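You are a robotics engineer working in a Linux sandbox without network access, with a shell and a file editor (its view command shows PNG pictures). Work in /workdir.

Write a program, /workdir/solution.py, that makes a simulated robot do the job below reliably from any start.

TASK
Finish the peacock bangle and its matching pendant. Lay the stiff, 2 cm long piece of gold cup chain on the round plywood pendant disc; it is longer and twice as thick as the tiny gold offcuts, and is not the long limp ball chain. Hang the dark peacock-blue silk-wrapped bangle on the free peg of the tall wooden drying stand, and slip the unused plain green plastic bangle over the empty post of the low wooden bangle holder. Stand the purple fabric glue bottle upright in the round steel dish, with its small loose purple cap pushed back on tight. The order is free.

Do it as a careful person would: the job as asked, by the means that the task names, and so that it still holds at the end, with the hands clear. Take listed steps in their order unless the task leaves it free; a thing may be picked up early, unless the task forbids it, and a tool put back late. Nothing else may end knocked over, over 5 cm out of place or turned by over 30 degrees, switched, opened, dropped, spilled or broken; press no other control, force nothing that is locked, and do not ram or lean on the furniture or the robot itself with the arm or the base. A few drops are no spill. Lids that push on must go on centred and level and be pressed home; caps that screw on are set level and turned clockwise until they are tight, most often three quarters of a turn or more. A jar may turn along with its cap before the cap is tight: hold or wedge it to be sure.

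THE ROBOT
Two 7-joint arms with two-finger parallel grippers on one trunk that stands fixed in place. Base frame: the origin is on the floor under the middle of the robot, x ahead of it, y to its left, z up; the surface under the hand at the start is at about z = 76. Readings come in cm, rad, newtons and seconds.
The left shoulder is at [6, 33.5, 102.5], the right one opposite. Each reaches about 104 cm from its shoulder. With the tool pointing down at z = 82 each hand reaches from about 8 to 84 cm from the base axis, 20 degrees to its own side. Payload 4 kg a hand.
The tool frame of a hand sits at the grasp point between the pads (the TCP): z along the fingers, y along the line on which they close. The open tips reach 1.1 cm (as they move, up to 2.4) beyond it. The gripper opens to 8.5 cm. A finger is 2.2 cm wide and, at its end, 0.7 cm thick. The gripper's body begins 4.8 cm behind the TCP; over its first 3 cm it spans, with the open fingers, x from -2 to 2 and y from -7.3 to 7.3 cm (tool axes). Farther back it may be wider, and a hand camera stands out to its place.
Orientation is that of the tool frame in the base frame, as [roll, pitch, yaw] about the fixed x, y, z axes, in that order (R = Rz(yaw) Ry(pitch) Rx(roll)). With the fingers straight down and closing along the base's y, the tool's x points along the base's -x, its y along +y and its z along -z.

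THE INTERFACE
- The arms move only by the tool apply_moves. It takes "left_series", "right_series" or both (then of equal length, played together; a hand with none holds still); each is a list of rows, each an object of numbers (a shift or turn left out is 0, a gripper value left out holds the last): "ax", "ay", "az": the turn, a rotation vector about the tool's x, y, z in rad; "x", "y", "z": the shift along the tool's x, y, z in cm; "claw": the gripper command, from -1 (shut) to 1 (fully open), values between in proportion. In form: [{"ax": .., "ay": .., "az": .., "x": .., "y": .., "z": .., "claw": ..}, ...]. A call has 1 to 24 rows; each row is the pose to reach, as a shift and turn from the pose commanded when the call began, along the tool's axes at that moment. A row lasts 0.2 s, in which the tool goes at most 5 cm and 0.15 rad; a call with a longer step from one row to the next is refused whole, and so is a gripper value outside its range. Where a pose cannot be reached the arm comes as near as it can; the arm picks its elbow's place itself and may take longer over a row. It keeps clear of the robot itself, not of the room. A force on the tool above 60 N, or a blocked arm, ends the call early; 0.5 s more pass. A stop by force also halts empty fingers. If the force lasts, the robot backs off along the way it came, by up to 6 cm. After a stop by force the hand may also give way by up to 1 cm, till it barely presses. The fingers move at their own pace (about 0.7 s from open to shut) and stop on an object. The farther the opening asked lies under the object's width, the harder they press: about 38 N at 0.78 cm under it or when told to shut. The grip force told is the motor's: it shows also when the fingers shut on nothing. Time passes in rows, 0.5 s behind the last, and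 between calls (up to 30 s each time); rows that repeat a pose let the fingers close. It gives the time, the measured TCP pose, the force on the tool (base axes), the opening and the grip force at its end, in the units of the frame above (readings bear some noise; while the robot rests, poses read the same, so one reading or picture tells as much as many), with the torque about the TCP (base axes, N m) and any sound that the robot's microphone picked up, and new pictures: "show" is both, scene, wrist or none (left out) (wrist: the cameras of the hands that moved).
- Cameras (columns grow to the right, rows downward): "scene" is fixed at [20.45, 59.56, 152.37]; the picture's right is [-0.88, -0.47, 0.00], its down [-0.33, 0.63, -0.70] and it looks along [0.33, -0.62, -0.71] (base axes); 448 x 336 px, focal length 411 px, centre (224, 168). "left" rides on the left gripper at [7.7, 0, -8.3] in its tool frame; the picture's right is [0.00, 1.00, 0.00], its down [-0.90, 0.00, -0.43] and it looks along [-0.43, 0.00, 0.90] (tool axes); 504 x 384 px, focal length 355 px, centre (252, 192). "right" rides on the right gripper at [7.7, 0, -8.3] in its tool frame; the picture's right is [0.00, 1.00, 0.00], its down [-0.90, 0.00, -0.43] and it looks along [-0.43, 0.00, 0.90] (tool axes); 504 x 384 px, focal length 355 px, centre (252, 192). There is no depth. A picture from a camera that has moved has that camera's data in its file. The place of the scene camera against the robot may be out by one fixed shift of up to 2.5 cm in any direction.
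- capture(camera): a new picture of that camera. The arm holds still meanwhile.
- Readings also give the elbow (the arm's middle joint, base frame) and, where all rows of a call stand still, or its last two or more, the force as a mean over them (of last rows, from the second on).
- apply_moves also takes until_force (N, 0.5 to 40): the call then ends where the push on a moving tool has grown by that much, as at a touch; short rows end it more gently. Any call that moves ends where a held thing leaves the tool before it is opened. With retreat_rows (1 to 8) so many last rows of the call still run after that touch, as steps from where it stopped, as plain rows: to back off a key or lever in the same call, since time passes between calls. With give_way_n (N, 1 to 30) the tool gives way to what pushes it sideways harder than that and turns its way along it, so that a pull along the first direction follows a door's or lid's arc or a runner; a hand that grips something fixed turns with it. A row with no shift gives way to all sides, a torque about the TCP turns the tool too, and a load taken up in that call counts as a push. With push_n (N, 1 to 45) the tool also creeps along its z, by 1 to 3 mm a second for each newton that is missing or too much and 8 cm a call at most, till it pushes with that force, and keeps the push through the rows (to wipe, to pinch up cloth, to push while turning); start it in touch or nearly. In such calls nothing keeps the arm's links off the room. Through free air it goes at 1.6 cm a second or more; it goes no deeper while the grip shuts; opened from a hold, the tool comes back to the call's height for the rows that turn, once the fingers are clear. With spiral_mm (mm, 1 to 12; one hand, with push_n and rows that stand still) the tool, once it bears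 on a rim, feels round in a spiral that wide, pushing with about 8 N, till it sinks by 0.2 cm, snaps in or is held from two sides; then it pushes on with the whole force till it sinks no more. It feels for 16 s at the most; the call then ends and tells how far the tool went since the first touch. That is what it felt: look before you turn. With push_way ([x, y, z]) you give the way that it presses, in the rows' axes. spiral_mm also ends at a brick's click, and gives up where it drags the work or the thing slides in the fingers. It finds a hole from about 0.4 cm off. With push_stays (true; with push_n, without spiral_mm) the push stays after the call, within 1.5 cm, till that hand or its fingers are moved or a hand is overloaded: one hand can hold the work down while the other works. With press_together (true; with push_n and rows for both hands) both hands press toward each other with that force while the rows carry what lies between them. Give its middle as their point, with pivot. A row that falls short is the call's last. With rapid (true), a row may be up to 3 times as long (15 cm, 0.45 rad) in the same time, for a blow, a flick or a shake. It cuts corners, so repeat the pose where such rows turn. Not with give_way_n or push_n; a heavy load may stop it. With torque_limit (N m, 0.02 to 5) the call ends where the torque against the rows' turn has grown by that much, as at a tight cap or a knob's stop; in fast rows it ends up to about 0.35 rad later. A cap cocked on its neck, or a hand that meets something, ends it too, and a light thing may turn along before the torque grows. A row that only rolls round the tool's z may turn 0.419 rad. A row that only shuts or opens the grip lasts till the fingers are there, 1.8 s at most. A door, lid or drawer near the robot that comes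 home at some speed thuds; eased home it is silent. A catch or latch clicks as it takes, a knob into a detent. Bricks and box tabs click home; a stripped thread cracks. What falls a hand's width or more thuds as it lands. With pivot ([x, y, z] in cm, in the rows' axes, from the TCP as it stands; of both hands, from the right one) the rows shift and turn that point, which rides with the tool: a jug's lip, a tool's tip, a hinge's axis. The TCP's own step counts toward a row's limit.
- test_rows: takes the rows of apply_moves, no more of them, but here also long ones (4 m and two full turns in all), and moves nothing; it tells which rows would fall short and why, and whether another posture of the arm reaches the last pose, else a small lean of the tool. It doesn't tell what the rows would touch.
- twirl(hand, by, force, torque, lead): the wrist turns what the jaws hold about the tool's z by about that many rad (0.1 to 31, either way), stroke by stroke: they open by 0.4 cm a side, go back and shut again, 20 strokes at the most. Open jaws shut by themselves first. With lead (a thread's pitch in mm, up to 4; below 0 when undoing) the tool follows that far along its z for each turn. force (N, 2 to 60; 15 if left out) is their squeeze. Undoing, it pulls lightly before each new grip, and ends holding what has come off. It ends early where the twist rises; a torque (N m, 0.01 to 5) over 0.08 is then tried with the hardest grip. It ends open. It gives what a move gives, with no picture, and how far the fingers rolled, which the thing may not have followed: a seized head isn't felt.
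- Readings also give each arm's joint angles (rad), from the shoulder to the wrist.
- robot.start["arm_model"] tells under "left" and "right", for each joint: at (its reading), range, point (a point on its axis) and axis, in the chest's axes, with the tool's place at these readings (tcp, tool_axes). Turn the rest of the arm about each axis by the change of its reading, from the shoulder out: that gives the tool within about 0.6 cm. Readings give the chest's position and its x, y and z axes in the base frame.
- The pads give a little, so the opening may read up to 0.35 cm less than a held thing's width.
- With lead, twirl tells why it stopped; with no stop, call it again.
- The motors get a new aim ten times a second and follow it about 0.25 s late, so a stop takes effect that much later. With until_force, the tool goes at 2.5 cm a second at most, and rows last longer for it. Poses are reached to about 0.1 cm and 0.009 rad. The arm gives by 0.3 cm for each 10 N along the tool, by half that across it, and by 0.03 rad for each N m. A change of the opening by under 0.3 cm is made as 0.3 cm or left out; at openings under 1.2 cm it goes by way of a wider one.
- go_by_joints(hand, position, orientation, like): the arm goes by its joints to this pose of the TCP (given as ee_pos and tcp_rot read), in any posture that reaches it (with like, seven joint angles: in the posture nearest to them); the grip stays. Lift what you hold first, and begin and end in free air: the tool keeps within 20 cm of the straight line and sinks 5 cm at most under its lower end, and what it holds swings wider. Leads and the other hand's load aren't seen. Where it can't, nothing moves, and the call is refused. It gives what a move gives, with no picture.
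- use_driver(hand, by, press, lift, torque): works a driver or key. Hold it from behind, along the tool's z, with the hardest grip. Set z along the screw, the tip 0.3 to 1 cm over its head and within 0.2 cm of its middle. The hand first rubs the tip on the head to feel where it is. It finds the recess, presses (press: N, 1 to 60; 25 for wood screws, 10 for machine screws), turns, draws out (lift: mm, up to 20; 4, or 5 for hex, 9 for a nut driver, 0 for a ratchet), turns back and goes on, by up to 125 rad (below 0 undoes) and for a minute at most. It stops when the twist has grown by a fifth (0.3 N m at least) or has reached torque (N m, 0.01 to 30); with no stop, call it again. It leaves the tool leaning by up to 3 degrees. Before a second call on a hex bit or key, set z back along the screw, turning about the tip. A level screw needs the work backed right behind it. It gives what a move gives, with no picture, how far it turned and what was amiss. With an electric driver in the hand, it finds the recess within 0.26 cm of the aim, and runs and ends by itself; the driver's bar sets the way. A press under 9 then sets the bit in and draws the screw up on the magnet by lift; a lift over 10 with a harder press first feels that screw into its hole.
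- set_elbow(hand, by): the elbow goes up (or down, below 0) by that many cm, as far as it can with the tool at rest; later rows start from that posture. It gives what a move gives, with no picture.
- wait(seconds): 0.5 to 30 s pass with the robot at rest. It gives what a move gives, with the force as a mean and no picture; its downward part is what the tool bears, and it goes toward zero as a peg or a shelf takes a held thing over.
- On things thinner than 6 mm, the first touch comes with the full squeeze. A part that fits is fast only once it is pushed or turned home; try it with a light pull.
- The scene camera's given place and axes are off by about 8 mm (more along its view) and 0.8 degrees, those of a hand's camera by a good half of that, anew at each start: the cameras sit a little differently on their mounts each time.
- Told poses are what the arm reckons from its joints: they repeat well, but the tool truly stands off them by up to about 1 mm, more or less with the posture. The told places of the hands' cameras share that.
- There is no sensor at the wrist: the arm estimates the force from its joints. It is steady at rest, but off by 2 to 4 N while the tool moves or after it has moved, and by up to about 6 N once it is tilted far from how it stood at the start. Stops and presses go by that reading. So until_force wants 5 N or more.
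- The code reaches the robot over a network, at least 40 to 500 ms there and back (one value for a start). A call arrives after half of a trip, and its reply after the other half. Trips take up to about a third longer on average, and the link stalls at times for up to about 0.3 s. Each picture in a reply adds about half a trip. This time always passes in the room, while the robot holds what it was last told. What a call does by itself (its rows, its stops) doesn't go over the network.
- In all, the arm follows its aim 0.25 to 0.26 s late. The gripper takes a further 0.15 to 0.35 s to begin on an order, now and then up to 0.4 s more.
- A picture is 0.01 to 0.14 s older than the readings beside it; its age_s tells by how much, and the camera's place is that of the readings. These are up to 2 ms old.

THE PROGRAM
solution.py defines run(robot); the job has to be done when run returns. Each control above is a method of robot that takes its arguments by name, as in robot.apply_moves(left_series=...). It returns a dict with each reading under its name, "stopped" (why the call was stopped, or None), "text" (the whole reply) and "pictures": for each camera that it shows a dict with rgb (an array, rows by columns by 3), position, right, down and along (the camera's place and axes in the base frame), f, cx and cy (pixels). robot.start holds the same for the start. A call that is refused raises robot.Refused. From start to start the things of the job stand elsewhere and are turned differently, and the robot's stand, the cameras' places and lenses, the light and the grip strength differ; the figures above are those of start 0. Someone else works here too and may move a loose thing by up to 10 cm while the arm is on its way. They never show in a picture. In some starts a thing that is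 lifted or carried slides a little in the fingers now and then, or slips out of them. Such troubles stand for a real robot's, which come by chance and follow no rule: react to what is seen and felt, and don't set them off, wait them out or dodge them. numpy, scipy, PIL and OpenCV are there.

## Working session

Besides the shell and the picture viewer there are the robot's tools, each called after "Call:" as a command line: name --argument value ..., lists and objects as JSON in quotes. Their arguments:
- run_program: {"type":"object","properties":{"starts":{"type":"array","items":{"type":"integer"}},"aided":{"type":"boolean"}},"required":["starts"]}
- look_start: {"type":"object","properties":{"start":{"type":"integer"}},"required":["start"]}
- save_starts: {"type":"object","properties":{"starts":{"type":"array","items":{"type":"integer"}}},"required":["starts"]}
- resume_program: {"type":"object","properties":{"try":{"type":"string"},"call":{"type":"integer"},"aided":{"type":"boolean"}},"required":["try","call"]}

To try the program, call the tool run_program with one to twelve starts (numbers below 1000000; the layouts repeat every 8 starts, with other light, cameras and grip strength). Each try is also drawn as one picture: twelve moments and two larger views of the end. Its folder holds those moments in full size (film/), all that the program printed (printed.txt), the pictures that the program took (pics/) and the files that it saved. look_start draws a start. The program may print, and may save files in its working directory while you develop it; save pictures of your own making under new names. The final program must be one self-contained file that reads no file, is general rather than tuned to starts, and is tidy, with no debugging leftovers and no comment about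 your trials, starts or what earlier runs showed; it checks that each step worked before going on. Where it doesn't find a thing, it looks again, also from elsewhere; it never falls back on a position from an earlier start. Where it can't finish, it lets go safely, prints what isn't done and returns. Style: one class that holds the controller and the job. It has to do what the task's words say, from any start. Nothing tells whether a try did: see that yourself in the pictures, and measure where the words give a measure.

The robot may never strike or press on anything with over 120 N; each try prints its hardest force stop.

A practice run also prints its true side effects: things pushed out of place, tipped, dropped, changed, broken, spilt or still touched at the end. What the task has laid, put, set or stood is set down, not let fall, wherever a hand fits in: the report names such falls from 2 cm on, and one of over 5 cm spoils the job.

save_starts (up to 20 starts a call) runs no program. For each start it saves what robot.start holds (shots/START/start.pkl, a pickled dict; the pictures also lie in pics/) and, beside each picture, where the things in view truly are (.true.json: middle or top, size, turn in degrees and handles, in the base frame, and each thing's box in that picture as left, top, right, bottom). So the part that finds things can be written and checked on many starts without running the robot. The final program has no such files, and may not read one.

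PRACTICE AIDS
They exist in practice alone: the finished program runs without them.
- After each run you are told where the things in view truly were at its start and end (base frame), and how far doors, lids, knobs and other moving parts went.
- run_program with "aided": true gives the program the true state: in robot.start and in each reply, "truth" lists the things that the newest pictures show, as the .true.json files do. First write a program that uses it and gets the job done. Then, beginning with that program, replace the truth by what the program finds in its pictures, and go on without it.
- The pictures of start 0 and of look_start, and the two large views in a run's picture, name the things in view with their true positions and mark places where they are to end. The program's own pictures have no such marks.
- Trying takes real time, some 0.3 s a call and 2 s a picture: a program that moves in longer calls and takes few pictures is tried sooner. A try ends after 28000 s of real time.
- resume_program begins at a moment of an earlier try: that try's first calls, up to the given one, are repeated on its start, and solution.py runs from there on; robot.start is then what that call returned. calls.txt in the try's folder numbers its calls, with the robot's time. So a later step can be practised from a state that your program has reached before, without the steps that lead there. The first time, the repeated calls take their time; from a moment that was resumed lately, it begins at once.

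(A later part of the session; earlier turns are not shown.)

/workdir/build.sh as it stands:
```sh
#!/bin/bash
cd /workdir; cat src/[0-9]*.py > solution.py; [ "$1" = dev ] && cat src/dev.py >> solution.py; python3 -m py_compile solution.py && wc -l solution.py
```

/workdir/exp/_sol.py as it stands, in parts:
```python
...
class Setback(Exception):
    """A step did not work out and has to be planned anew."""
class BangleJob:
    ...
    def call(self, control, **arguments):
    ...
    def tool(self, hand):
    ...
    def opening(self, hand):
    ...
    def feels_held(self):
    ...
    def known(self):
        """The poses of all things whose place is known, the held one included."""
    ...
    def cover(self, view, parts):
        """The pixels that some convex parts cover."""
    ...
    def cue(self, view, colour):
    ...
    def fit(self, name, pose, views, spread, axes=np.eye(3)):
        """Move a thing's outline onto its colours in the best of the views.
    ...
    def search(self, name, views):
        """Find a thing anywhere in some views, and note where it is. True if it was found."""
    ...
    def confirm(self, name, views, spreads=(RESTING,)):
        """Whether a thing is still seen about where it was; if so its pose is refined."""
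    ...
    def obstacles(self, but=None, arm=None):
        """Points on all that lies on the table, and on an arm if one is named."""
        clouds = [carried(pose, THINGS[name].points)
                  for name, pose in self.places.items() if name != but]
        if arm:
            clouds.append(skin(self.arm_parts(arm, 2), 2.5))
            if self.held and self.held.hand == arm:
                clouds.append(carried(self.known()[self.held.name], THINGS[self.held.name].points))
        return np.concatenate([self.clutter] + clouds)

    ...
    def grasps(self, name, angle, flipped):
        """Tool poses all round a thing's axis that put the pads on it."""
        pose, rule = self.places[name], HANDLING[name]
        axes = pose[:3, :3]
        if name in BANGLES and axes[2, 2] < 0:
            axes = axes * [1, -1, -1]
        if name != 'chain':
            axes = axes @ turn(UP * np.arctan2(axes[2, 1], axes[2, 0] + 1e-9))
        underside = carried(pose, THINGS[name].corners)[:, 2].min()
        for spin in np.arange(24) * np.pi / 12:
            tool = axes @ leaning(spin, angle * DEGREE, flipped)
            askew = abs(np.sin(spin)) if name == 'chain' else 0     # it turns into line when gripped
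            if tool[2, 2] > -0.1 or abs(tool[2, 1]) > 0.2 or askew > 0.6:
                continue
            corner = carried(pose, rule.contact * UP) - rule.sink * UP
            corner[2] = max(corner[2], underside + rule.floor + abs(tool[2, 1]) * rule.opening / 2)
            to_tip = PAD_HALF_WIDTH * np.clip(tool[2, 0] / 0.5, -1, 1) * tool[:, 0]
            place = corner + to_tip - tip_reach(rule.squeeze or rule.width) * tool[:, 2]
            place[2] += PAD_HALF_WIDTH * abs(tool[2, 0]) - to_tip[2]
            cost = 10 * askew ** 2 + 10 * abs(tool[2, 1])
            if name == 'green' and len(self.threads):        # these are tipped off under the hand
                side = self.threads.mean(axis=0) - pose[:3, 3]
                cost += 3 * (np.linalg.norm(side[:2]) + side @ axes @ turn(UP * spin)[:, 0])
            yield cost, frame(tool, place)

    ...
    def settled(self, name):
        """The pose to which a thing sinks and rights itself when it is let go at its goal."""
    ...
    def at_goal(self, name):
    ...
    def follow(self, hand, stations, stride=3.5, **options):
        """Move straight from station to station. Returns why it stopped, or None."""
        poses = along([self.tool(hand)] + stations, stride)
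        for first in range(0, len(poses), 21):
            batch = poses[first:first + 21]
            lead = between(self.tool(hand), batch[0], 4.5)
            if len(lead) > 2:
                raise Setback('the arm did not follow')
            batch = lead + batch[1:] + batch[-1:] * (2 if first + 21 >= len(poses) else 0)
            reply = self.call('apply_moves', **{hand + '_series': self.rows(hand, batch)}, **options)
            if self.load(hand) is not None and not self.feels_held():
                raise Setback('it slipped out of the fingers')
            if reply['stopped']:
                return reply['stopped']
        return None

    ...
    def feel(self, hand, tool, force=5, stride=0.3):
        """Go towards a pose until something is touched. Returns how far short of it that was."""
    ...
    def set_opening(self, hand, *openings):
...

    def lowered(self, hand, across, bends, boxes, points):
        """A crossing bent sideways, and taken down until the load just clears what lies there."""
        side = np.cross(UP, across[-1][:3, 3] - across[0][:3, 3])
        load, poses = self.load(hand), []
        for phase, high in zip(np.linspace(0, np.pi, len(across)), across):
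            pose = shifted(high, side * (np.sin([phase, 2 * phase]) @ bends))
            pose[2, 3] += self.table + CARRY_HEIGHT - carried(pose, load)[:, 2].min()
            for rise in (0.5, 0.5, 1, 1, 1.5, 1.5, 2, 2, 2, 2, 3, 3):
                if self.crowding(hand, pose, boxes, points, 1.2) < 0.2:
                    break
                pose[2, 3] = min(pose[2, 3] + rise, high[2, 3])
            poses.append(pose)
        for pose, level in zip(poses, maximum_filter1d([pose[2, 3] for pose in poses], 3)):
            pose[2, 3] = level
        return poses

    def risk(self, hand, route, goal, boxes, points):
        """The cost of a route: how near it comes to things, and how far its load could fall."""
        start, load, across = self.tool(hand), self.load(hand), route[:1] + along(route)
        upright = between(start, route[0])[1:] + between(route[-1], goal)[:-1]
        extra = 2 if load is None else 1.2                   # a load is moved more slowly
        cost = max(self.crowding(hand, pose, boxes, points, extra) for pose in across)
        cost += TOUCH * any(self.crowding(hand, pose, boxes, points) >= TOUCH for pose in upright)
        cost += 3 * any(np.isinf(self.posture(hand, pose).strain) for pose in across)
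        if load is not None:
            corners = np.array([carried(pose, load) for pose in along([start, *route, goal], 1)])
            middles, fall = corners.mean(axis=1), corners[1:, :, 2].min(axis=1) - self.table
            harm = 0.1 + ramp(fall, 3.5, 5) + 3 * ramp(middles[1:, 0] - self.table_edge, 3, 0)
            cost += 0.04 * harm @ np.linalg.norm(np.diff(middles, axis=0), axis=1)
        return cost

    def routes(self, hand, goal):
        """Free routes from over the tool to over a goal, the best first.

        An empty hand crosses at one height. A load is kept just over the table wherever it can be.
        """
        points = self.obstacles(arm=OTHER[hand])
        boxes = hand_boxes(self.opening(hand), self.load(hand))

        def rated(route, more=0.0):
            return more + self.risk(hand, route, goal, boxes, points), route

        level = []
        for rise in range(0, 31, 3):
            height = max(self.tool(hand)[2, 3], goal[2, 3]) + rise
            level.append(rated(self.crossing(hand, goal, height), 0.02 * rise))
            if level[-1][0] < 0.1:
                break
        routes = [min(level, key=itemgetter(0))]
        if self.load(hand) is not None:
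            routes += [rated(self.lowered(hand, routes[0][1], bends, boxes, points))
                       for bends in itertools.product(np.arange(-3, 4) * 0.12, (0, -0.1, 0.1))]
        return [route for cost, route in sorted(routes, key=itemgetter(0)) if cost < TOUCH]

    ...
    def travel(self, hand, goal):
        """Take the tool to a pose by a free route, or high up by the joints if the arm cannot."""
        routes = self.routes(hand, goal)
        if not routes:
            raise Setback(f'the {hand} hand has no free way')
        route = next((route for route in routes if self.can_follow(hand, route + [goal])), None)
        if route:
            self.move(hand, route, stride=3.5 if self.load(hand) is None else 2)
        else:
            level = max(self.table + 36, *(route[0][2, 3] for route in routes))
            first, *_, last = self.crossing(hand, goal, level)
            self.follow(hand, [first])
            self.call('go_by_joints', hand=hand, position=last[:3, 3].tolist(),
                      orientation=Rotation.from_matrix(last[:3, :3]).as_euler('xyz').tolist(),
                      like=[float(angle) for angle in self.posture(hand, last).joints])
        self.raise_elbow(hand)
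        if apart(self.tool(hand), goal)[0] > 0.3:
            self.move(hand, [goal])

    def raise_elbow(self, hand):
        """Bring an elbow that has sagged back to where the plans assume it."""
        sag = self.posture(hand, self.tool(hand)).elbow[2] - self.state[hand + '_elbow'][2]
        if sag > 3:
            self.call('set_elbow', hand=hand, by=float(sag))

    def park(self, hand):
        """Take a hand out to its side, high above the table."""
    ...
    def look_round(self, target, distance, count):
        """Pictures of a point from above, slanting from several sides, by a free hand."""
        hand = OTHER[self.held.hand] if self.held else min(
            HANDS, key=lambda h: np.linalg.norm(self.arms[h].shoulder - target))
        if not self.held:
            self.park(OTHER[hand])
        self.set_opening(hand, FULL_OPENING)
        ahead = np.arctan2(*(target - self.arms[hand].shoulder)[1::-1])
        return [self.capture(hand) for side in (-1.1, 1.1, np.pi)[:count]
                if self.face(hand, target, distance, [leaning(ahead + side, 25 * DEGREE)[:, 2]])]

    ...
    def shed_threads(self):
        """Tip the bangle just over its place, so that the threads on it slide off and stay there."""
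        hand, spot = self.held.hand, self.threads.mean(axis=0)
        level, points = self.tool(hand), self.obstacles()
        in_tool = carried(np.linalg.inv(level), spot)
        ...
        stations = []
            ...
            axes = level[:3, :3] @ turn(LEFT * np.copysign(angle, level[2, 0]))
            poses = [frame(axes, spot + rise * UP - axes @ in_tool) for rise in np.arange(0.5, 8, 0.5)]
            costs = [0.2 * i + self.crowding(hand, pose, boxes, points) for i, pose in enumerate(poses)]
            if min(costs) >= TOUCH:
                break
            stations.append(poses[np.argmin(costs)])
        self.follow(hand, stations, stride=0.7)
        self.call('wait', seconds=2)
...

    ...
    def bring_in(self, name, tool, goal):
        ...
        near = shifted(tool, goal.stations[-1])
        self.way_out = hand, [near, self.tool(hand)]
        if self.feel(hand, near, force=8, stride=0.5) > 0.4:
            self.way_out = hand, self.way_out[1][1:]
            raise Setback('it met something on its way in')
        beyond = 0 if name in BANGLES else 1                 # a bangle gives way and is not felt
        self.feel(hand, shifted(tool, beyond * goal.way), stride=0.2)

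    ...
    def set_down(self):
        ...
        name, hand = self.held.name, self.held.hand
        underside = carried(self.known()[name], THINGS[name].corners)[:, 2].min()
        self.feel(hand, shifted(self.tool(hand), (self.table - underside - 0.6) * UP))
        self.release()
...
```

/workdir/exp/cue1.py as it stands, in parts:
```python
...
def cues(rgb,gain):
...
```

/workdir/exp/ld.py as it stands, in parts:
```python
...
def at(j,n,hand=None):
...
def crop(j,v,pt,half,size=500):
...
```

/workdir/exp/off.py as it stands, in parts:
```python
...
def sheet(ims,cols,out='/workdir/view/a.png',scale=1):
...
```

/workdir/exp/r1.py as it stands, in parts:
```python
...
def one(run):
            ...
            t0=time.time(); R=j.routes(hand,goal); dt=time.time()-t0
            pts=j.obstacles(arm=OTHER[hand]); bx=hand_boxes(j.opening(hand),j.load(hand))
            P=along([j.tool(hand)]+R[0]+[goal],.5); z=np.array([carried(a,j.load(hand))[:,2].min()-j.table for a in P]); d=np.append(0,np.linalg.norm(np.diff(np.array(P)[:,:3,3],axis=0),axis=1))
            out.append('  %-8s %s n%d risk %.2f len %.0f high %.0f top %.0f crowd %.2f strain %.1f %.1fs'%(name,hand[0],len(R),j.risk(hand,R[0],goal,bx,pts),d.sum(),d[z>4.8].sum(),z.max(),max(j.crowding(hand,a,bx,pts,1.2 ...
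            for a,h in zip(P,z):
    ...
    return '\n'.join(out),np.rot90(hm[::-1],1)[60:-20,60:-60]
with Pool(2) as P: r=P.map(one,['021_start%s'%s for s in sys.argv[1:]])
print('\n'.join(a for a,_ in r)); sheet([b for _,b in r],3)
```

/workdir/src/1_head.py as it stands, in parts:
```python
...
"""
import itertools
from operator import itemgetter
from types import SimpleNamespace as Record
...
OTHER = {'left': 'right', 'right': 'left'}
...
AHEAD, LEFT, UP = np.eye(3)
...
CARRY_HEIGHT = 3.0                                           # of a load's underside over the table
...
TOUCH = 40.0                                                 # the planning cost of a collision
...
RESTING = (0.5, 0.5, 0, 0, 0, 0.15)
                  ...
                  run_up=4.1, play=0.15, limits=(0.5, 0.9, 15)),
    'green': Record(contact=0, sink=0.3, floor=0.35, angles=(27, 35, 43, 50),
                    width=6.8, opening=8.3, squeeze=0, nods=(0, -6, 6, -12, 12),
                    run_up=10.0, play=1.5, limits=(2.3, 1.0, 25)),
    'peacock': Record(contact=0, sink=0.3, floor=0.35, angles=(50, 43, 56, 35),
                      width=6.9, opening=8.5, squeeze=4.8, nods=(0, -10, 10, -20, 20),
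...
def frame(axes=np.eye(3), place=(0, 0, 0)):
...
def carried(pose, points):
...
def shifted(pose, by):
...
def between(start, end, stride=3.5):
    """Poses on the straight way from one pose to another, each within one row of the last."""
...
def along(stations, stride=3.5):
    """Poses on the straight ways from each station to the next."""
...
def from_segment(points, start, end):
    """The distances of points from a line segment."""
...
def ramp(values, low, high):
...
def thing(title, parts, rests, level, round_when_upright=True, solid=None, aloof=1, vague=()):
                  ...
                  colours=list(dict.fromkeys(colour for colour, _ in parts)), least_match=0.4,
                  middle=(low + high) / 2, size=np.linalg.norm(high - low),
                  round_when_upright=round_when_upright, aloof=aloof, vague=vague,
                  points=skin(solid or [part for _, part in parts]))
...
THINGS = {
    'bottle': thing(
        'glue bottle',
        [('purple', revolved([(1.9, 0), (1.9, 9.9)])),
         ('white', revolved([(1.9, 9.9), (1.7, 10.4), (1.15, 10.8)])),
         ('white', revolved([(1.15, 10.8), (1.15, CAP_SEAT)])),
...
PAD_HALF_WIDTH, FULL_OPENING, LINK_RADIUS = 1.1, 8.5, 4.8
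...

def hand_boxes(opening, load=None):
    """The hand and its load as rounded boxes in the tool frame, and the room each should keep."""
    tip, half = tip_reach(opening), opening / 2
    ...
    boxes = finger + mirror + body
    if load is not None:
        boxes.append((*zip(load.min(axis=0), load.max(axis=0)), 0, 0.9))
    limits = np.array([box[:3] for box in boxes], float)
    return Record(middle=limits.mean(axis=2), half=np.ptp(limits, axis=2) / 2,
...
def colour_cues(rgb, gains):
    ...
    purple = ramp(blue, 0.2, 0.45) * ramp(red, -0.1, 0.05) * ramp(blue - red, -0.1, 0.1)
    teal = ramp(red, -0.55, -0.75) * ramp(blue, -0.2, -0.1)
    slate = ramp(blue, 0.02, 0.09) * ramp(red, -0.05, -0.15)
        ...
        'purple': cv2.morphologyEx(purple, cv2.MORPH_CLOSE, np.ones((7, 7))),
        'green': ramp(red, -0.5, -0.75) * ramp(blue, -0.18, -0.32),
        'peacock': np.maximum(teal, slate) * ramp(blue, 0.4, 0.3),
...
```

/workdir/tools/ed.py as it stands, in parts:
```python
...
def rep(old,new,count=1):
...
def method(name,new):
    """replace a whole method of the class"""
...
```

```bash
cd /workdir; cp -r src /tmp/src_ctx6; python3 - <<'E'
import sys; sys.path.insert(0,'tools')
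from ed import *
# 1 way out
rep('''        self.way_out = hand, [near, self.tool(hand)]
        if self.feel(hand, near, force=8, stride=0.5) > 0.4:
            self.way_out = hand, self.way_out[1][1:]
            raise Setback('it met something on its way in')
''','''        start = self.tool(hand)
        self.way_out = hand, [start]
        if self.feel(hand, near, force=8, stride=0.5) > 0.4:
            raise Setback('it met something on its way in')
        self.way_out = hand, [near, start]
''')
# 2 deeper, centred grips on the bangles
rep("'green': Record(contact=0, sink=0.3, floor=0.35,","'green': Record(contact=0, sink=0.6, floor=0.12,")
rep("'peacock': Record(contact=0, sink=0.3, floor=0.35,","'peacock': Record(contact=0, sink=0.6, floor=0.12,")
rep("np.clip(tool[2, 0] / 0.5, -1, 1)","np.clip(1.5 * tool[2, 0], -1, 1)")
# 3 the load as a cylinder in its own frame
rep('''def hand_boxes(opening, load=None):
    """The hand and its load as rounded boxes in the tool frame, and the room each should keep."""''',
'''def hand_boxes(opening):
    """The hand as rounded boxes in the tool frame, and the room that each should keep."""''')
rep('''    if load is not None:
        boxes.append((*zip(load.min(axis=0), load.max(axis=0)), 0, 0.9))
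''','')
rep('''                  middle=(low + high) / 2, size=np.linalg.norm(high - low),
''','''                  middle=(low + high) / 2, extent=high - low, size=np.linalg.norm(high - low),
''')
method('load','''
    def is_laden(self, hand):
        return self.held is not None and self.held.hand == hand

    def load(self, tool):
        """The corners of the held thing for a pose of the tool."""
        return carried(tool @ self.held.grip, THINGS[self.held.name].corners)

    def load_gap(self, tool, points):
        """How near the held thing, taken as a cylinder, comes to some points."""
        shape = THINGS[self.held.name]
        x, y, z = (carried(np.linalg.inv(tool @ self.held.grip), points) - shape.middle).T
        beyond = np.array([np.hypot(x, y), abs(z)]) - shape.extent[::2, None] / 2
        return np.hypot(*np.maximum(beyond, 0)).min(initial=100)
''')
rep('''            if self.held and self.held.hand == arm:
''','''            if self.is_laden(arm):
''')
method('crowding','''
    def crowding(self, hand, tool, boxes, points, extra=0.0, laden=False):
        """The cost of how near hand, arm and load come to obstacles; TOUCH or more if they hit."""
        room = boxes.room + extra
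        local = (points - tool[:3, 3]) @ tool[:3, :3]
        bulk = boxes.half + (boxes.radius + room)[:, None]
        local = local[((local > (boxes.middle - bulk).min(axis=0))
                       & (local < (boxes.middle + bulk).max(axis=0))).all(axis=1)]
        beyond = np.maximum(abs(local[:, None] - boxes.middle) - boxes.half, 0)
        gaps = np.sqrt((beyond ** 2).sum(axis=2).min(axis=0, initial=1e4))
        heights = tool[2, 3] + boxes.middle @ tool[2, :3] - boxes.half @ abs(tool[2, :3])
        finger_tips = boxes.room < 1                         # these may go down to the table
        gaps = np.minimum(gaps, np.where(finger_tips, 100, heights - self.table)) - boxes.radius
        posture = self.posture(hand, tool)
        high = points[points[:, 2] > min(posture.wrist[2], posture.elbow[2]) - 10]
        links = [from_segment(high, posture.elbow, end).min(initial=100) - LINK_RADIUS
                 for end in (posture.wrist, self.arms[hand].shoulder)]
        gaps = np.append(gaps, links + [self.load_gap(tool, points) if laden else 100])
        room = np.append(boxes.room, [3, 3, 0.9])
        short = np.clip(1 - gaps / (room + extra), 0, 1)
        return 2 * short @ short + np.where(room < 1, TOUCH / 5, TOUCH) @ (gaps < 0.05)
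''')
rep("if self.load(hand) is not None and not self.feels_held():","if self.is_laden(hand) and not self.feels_held():")
method('lowered','''
    def lowered(self, hand, across, bends, boxes, points):
        """A crossing bent sideways, and taken down until the load just clears what lies there."""
        side = np.cross(UP, across[-1][:3, 3] - across[0][:3, 3])
        poses = []
        for phase, high in zip(np.linspace(0, np.pi, len(across)), across):
            pose = shifted(high, side * (np.sin([phase, 2 * phase]) @ bends))
            pose[2, 3] += self.table + CARRY_HEIGHT - self.load(pose)[:, 2].min()
            for rise in (0.5, 0.5, 1, 1, 1.5, 1.5, 2, 2, 2, 2, 3, 3):
                if self.crowding(hand, pose, boxes, points, 1.2, laden=True) < 0.2:
                    break
                pose[2, 3] = min(pose[2, 3] + rise, high[2, 3])
            poses.append(pose)
        for pose, level in zip(poses, maximum_filter1d([pose[2, 3] for pose in poses], 3)):
            pose[2, 3] = level
        return poses
''')
method('risk','''
    def risk(self, hand, route, goal, boxes, points):
        """The cost of a route: how near it comes to things, and how far its load could fall."""
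        start, laden, across = self.tool(hand), self.is_laden(hand), route[:1] + along(route)
        upright = between(start, route[0])[1:] + between(route[-1], goal)[:-1]
        extra = 1.2 if laden else 2                          # a load is moved more slowly
        cost = max(self.crowding(hand, pose, boxes, points, extra, laden) for pose in across)
        cost += TOUCH * any(self.crowding(hand, pose, boxes, points, 0, laden) >= TOUCH
                            for pose in upright)
        cost += 3 * any(np.isinf(self.posture(hand, pose).strain) for pose in across)
        if laden:
            corners = np.array([self.load(pose) for pose in along([start, *route, goal], 1)])
            middles, fall = corners.mean(axis=1), corners[1:, :, 2].min(axis=1) - self.table
            harm = 0.1 + ramp(fall, 3.5, 5) + 3 * ramp(middles[1:, 0] - self.table_edge, 3, 0)
            cost += 0.04 * harm @ np.linalg.norm(np.diff(middles, axis=0), axis=1)
        return cost
''')
rep('''        points = self.obstacles(arm=OTHER[hand])
        boxes = hand_boxes(self.opening(hand), self.load(hand))
''','''        points, boxes = self.obstacles(arm=OTHER[hand]), hand_boxes(self.opening(hand))
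''')
rep('''        if self.load(hand) is not None:
            routes +=''','''        if self.is_laden(hand):
            routes +=''')
rep("stride=3.5 if self.load(hand) is None else 2)","stride=2 if self.is_laden(hand) else 3.5)")
rep('''        boxes = hand_boxes(self.opening(hand), self.load(hand))
        stations = []
''','''        boxes, stations = hand_boxes(self.opening(hand)), []
''')
rep('''            poses = [frame(axes, spot + rise * UP - axes @ in_tool) for rise in np.arange(0.5, 8, 0.5)]
            costs = [0.2 * i + self.crowding(hand, pose, boxes, points) for i, pose in enumerate(poses)]
''','''            poses = [frame(axes, spot + rise * UP - axes @ in_tool)
                     for rise in np.arange(0.5, 8, 0.5)]
            costs = [0.2 * i + self.crowding(hand, pose, boxes, points, laden=True)
                     for i, pose in enumerate(poses)]
''')
rep('''        underside = carried(self.known()[name], THINGS[name].corners)[:, 2].min()
        self.feel''','''        underside = self.load(self.tool(hand))[:, 2].min()
        self.feel''')
# 4 wrist
rep('''            self.call('go_by_joints', hand=hand, position=last[:3, 3].tolist(),
                      orientation=Rotation.from_matrix(last[:3, :3]).as_euler('xyz').tolist(),
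                      like=[float(angle) for angle in self.posture(hand, last).joints])
''','''            self.go_by_joints(hand, last)
''')
rep('''    def raise_elbow(self, hand):''','''    def go_by_joints(self, hand, tool):
        """Go to a pose through free air, and end in the posture that the plans assume."""
        self.call('go_by_joints', hand=hand, position=tool[:3, 3].tolist(),
                  orientation=Rotation.from_matrix(tool[:3, :3]).as_euler('xyz').tolist(),
                  like=[float(angle) for angle in self.posture(hand, tool).joints])

    def unwind(self, hand):
        """Turn a wrist that has flipped over back to where it has the most room to roll."""
        if abs(self.state[hand + '_joint angles'][4]) > 2:
            self.park(hand)
            with contextlib.suppress(self.robot.Refused):
                self.go_by_joints(hand, self.tool(hand))

    def raise_elbow(self, hand):''')
rep("import itertools\n","import contextlib\nimport itertools\n")
rep('''        self.park(OTHER[hand])
        self.set_opening(hand, rule.opening)
''','''        self.park(OTHER[hand])
        self.unwind(hand)
        self.set_opening(hand, rule.opening)
''')
E
./build.sh dev; head -8 exp/off.py
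cd exp; python3 - <<'E'
s=open('r1.py').read()
s=s.replace("bx=hand_boxes(j.opening(hand),j.load(hand))","bx=hand_boxes(j.opening(hand))").replace("carried(a,j.load(hand))","j.load(a)").replace("j.crowding(hand,a,bx,pts,1.2)","j.crowding(hand,a,bx,pts,1.2,True)").replace("'021_start%s'","'030_start%s'")
open('r1.py','w').write(s)
E
time python3 r1.py 32 33 34 35 37 39
```

```text
1626 solution.py
"""offline harness: build a BangleJob from a logged run"""
import sys,pickle,time,glob,numpy as np,cv2,types
np.set_printoptions(precision=2,suppress=True,linewidth=170)
import os
src=''.join(open(f).read() for f in sorted(glob.glob('/workdir/src/[0-9]*.py')))
open('/workdir/exp/_sol.py','w').write(src)
sys.path.insert(0,'/workdir/exp')
from _sol import *
030_start32 edge 35.5
  bottle   r n22 risk 0.61 len 36 high 8 top 5 crowd 0.04 strain 1.2 8.3s
  cap      r n22 risk 1.41 len 55 high 26 top 17 crowd 0.11 strain 0.3 8.0s
  green    r n22 risk 0.79 len 56 high 13 top 11 crowd 0.00 strain 0.1 5.2s
  peacock  r n22 risk 2.76 len 91 high 56 top 20 crowd 0.12 strain 0.6 9.5s
  chain    l n22 risk 0.09 len 22 high 0 top 4 crowd 0.00 strain 0.0 1.4s
030_start33 edge 35.5
  bottle   l n21 risk 0.51 len 32 high 6 top 5 crowd 0.06 strain 0.9 9.0s
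  cap      r n22 risk 1.09 len 57 high 17 top 17 crowd 0.11 strain 0.0 7.6s
  green    r n22 risk 0.77 len 56 high 13 top 11 crowd 0.00 strain 0.2 5.0s
  peacock  l n22 risk 0.62 len 72 high 7 top 12 crowd 0.00 strain 0.6 10.7s
  chain    l n19 risk 0.10 len 24 high 0 top 4 crowd 0.00 strain 0.0 1.8s
030_start34 edge 40.5
  bottle   r n22 risk 0.64 len 34 high 7 top 5 crowd 0.03 strain 1.6 6.0s
  cap      r n22 risk 1.42 len 52 high 26 top 17 crowd 0.11 strain 0.2 6.2s
  green    r n22 risk 0.77 len 56 high 13 top 11 crowd 0.00 strain 0.1 5.1s
  peacock  l n22 risk 0.63 len 73 high 7 top 12 crowd 0.02 strain 0.7 9.2s
  chain    l n22 risk 0.07 len 16 high 0 top 4 crowd 0.00 strain 0.0 1.3s
030_start35 edge 35.5
  bottle   r n22 risk 0.82 len 36 high 9 top 5 crowd 0.09 strain 1.3 6.0s
  cap      r n22 risk 1.31 len 65 high 21 top 17 crowd 0.16 strain 0.3 6.9s
  green    r n22 risk 0.78 len 55 high 13 top 11 crowd 0.00 strain 0.2 5.4s
  peacock  l n22 risk 0.68 len 72 high 7 top 12 crowd 0.06 strain 1.9 8.5s
  chain    l n22 risk 0.09 len 12 high 0 top 4 crowd 0.00 strain 0.0 0.9s
030_start37 edge 40.5
  bottle   r n22 risk 0.62 len 31 high 8 top 5 crowd 0.04 strain 1.4 7.0s
  cap      r n22 risk 1.43 len 50 high 26 top 17 crowd 0.11 strain 0.1 7.4s
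  green    r n22 risk 0.78 len 55 high 13 top 11 crowd 0.00 strain 0.2 5.1s
  peacock  l n22 risk 0.62 len 73 high 7 top 12 crowd 0.00 strain 1.7 12.1s
  chain    l n15 risk 0.12 len 29 high 0 top 4 crowd 0.00 strain 0.0 3.4s
030_start39 edge 30.5
  bottle   l n21 risk 0.61 len 37 high 6 top 5 crowd 0.05 strain 0.6 7.6s
  cap      l n22 risk 1.06 len 53 high 17 top 17 crowd 0.11 strain 0.3 5.1s
  green    r n22 risk 0.78 len 55 high 13 top 11 crowd 0.00 strain 0.2 5.8s
  peacock  l n22 risk 2.04 len 68 high 24 top 18 crowd 0.78 strain 0.8 17.3s
  chain    l n22 risk 0.12 len 16 high 0 top 4 crowd 0.00 strain 0.0 1.5s
real	1m48.661s
user	3m29.837s
sys	0m0.653s
```

```bash
cd /workdir; for r in runs/021* runs/030*; do echo -n "$(basename $r | cut -c10-): "; for n in green peacock chain bottle; do awk -v n=$n '/== put/ {cur=$5} /== release/ && cur==n {f=1} f && $3=="FIT" && $4==n {match($0,/m[0-9.-]+ v[0-9.]+/); printf "%s %s | ", substr(n,1,3), substr($0,RSTART,RLENGTH); f=0}' $r/log.txt; done; echo; done; cd exp; cat > g1.py <<'E'
from ld import *
ims=[]
for run in ['030_start39','030_start33','021_start24','021_start30']:
    j=load(run)
    ps=[p for p in j.pics if 'green' in p['places'] and not p['held'] and p['places']['green'][1,3]>15]
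    p=ps[0]; v=at(j,p['n'],p['hand']); c=j.places['green'][:3,3]
    ims.append(crop(j,v,c,6,400))
    g=j.cue(v,'green'); v2=Record(**vars(v)); v2.rgb=np.dstack([g*255]*3).astype(np.uint8); ims.append(crop(j,v2,c,6,400))
sheet(ims,4)
E
python3 g1.py
```

```text
24: gre m0.54 v0.84 | pea m0.83 v0.74 | cha m0.64 v1.00 | bot m0.95 v0.57 | 
25: gre m0.55 v0.84 | pea m0.71 v0.76 | cha m0.55 v1.00 | bot m0.96 v0.51 | 
26: gre m0.58 v0.84 | pea m0.69 v0.77 | bot m0.97 v0.51 | 
27: gre m0.55 v0.84 | gre m0.94 v0.08 | pea m0.79 v1.00 | pea m0.76 v1.00 | pea m0.73 v0.99 | pea m0.74 v0.83 | bot m0.97 v0.51 | 
28: gre m0.55 v0.84 | gre m0.84 v0.16 | gre m0.93 v0.04 | gre m0.94 v0.05 | gre m0.00 v0.00 | gre m0.00 v0.00 | gre m0.00 v0.00 | cha m0.64 v1.00 | cha m0.54 v1.00 | cha m0.68 v1.00 | cha m0.71 v1.00 | cha m0.64 v1.00 | cha m0.71 v1.00 | cha m0.69 v1.00 | cha m0.05 v1.00 | cha m0.74 v1.00 | bot m0.93 v0.48 | 
29: gre m0.56 v0.84 | gre m0.00 v0.00 | gre m0.00 v0.00 | gre m0.00 v0.00 | gre m0.00 v0.00 | gre m0.00 v0.00 | pea m0.66 v0.80 | cha m0.54 v1.00 | bot m0.97 v0.52 | 
30: gre m0.56 v0.84 | pea m0.74 v0.76 | cha m0.75 v1.00 | bot m0.95 v0.54 | 
31: gre m0.54 v0.84 | pea m0.73 v0.74 | cha m0.55 v1.00 | bot m0.97 v0.49 | 
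32: gre m0.59 v0.84 | pea m0.84 v0.74 | cha m0.87 v1.00 | bot m0.97 v0.57 | 
33: gre m0.55 v0.84 | pea m0.75 v0.79 | cha m0.92 v1.00 | bot m0.94 v0.50 | 
34: gre m0.57 v0.84 | pea m0.68 v0.78 | cha m0.87 v1.00 | bot m0.97 v0.51 | 
35: gre m0.56 v0.84 | pea m0.74 v0.78 | cha m0.88 v1.00 | bot m0.97 v0.52 | 
36: pea m0.84 v1.00 | pea m0.74 v0.72 | cha m0.85 v1.00 | bot m0.95 v0.48 | 
37: gre m0.58 v0.84 | pea m0.71 v0.82 | cha m0.89 v1.00 | bot m0.96 v0.48 | 
38: gre m0.56 v0.84 | pea m0.71 v0.76 | cha m0.91 v1.00 | bot m0.96 v0.55 | 
39: gre m0.50 v0.84 | pea m0.85 v1.00 | pea m0.70 v0.75 | cha m0.90 v1.00 | bot m0.97 v0.48 | 
```

View /workdir/view/a.png

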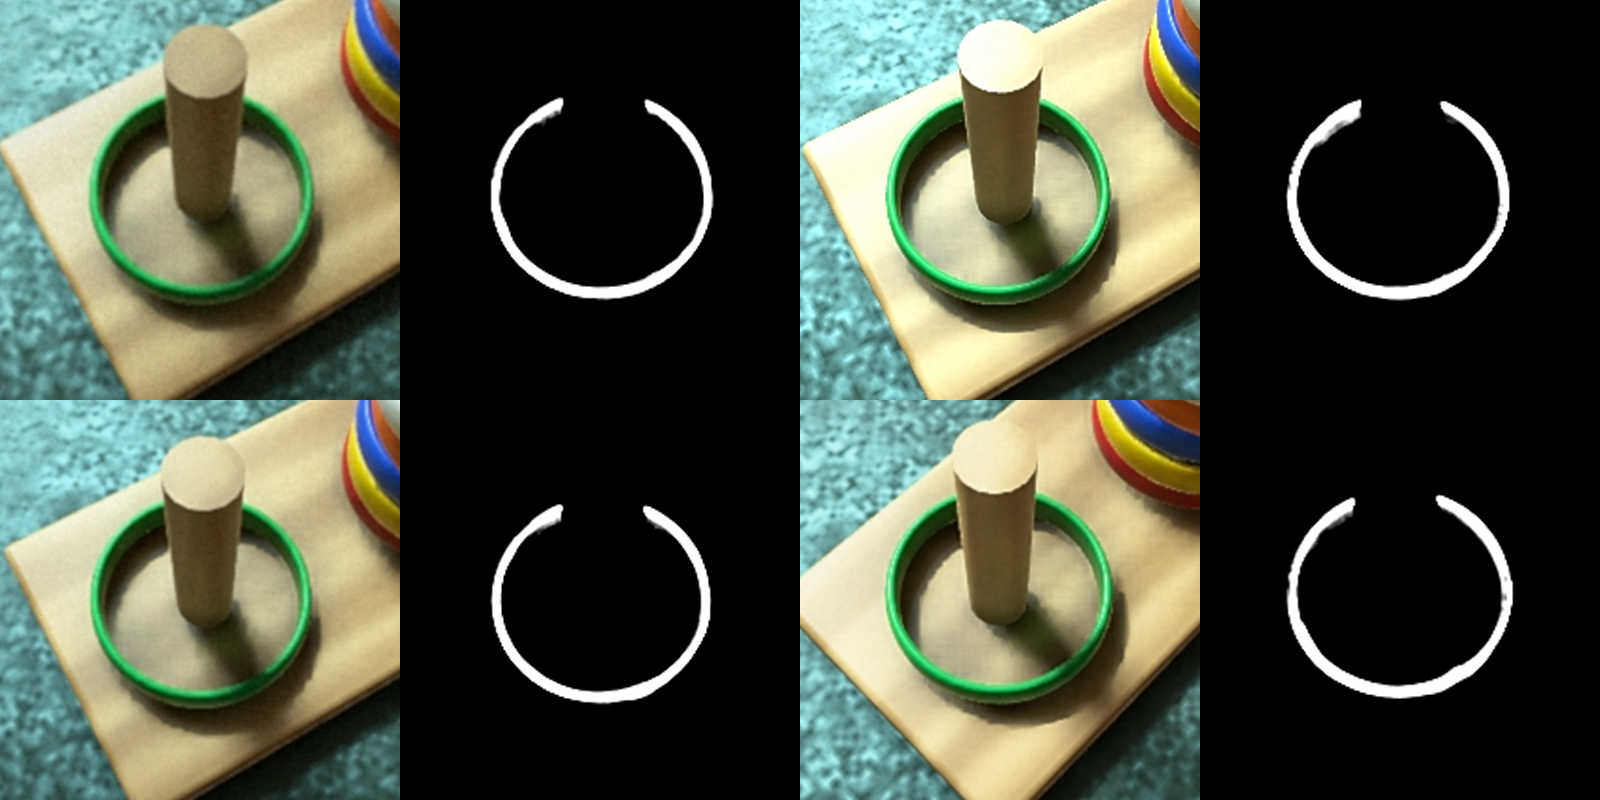

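```bash
cd /workdir/exp; cat > g2.py <<'E'
from ld import *
import matplotlib; matplotlib.use('Agg'); import matplotlib.pyplot as plt
E
cat > g2.py <<'E'
from ld import *
ims=[]
def cue2(rgb,gains):
    image = cv2.GaussianBlur(rgb.astype(np.float32), (0, 0), 0.7) * gains.astype(np.float32)
    logs = np.log(image + 6)
    red, blue = logs[..., 0] - logs[..., 1], logs[..., 2] - logs[..., 1]
    return np.maximum(ramp(red, -0.5, -0.75) * ramp(blue, -0.18, -0.32), ramp(red,-0.15,-0.3)*ramp(blue,-0.35,-0.5)),red,blue
for run in ['030_start39','030_start33','021_start24','021_start30']:
    j=load(run)
    ps=[p for p in j.pics if 'green' in p['places'] and not p['held'] and p['places']['green'][1,3]>15]
    p=ps[0]; v=at(j,p['n'],p['hand']); c=j.places['green'][:3,3]
    f=j.fit('green',j.places['green'],[v],RESTING)
    g,red,blue=cue2(v.rgb,j.gains[v.hand]); m=j.cover(v,[carried(f.pose,p) for _,p in THINGS['green'].parts])&(j.cue(v,'green')<.5)
    print(run,f.match,np.percentile(red[m],[10,30,50,70,90]),np.percentile(blue[m],[10,30,50,70,90]))
    v.cues['green']=g; print(j.fit('green',j.places['green'],[v],RESTING).match)
    v2=Record(**vars(v)); v2.rgb=np.dstack([g*255]*3).astype(np.uint8); ims.append(crop(j,v2,c,6,300))
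    for k in (3,6,12):
        v=at(j,j.pics[k]['n'],j.pics[k]['hand']); g,_,_=cue2(v.rgb,j.gains[v.hand]); o=j.cue(v,'green')
        ims.append(cv2.resize(np.dstack([o*255,o*255,g*255]).astype(np.uint8)//2*1+v.rgb[...,::-1]//2,(394,300)))
sheet(ims,4)
E
python3 g2.py
```

```text
030_start39 0.0 [-0.49 -0.26 -0.07  0.03  0.13] [-0.87 -0.69 -0.55 -0.35 -0.22]
0.0
030_start33 0.0 [-0.47 -0.21 -0.06  0.04  0.14] [-0.88 -0.71 -0.59 -0.38 -0.19]
0.0
021_start24 0.49284907025829805 [-0.48 -0.22 -0.06 -0.03 -0.  ] [-0.59 -0.33 -0.23 -0.21 -0.13]
0.581566466986332
021_start30 0.0 [-0.51 -0.26 -0.06  0.06  0.15] [-0.92 -0.71 -0.6  -0.44 -0.22]
0.0
```

View /workdir/view/a.png

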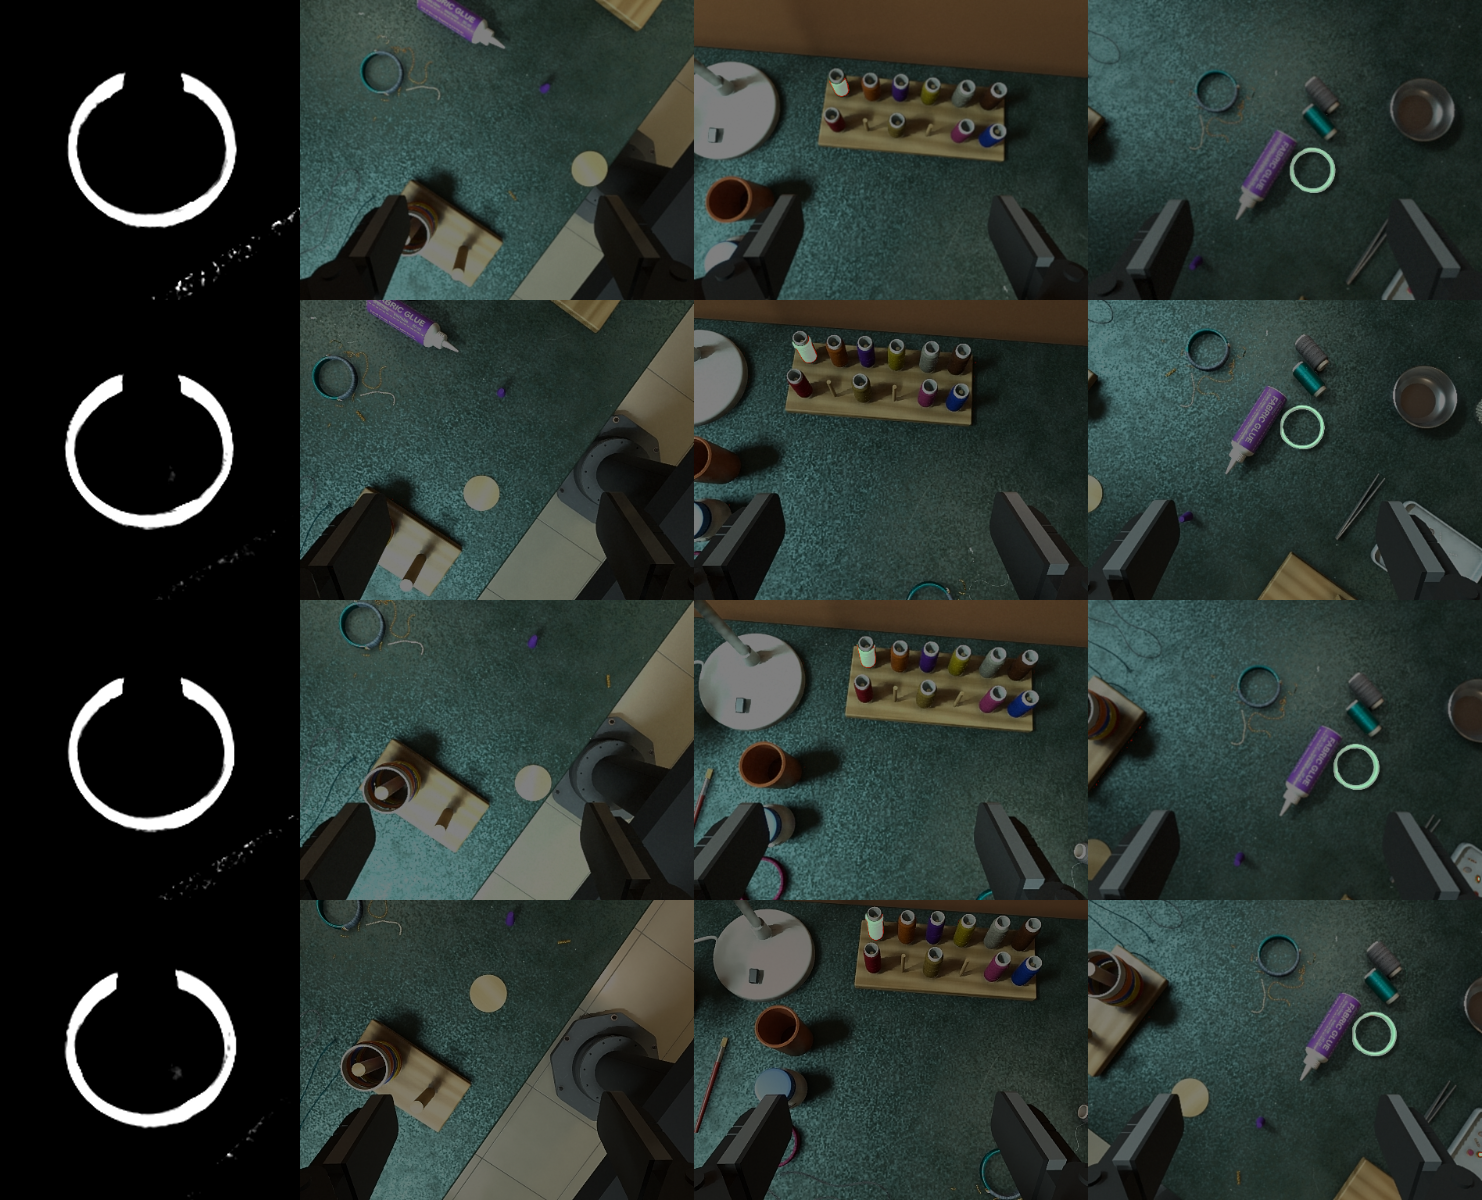

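```bash
cd /workdir; python3 - <<'E'
import sys; sys.path.insert(0,'tools')
from ed import *
rep('''    teal = ramp(red, -0.55, -0.75)''','''    green = ramp(red, -0.5, -0.75) * ramp(blue, -0.18, -0.32)
    green_by_wood = ramp(red, -0.15, -0.3) * ramp(blue, -0.35, -0.5)
    teal = ramp(red, -0.55, -0.75)''')
rep("'green': ramp(red, -0.5, -0.75) * ramp(blue, -0.18, -0.32),","'green': np.maximum(green, green_by_wood),")
E
cd exp; cat > g3.py <<'E'
from ld import *
for run in ['030_start39','030_start33','021_start24','021_start30']:
    j=load(run)
    ps=[p for p in j.pics if 'green' in p['places'] and not p['held'] and p['places']['green'][1,3]>15]
    p=ps[0]; v=at(j,p['n'],p['hand']); f=j.fit('green',j.settled('green'),[v],RESTING); print(run,round(f.match,2),f.pose[:3,3])
j=load('030_start36'); ps=[p for p in j.pics if 180<p['n']<260 and not p['held']]
print([(p['n'],p['hand'][0]) for p in ps])
vs=[at(j,p['n'],p['hand']) for p in ps[:3]]
print(j.confirm('holder',vs), j.places['holder'][:3,3]); print(j.search('green',vs), j.places.get('green',np.eye(4))[:3,3], j.at_goal('green'))
vs=[at(j,p['n'],p['hand']) for p in ps[:3]]
print(j.search('green',vs), j.places.get('green',np.eye(4))[:3,3], j.at_goal('green'))
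E
python3 g3.py
```

```text
030_start39 0.73 [42.29 30.86 77.99]
030_start33 0.75 [47.13 35.94 77.94]
021_start24 0.75 [47.21 25.83 78.05]
021_start30 0.78 [52.38 25.82 78.02]
[(189, 'l'), (194, 'l'), (198, 'l'), (204, 'l'), (208, 'l'), (212, 'l'), (216, 'l'), (219, 'l'), (222, 'l'), (226, 'l'), (229, 'l'), (236, 'r'), (240, 'r'), (244, 'r'), (248, 'r'), (251, 'r'), (254, 'r'), (258, 'r')]
True [47.51 32.54 76.04]
True [42.17 33.84 78.04] True
True [42.16 33.8  78.04] False
```

```bash
cd /workdir; python3 - <<'E'
import sys; sys.path.insert(0,'tools')
from ed import *
rep("run_up=10.0, play=1.5, limits=(2.3, 1.0, 25))","run_up=10.0, play=1.5, limits=(3.0, 1.0, 25))")
E
./build.sh dev
```

```text
1628 solution.py
```

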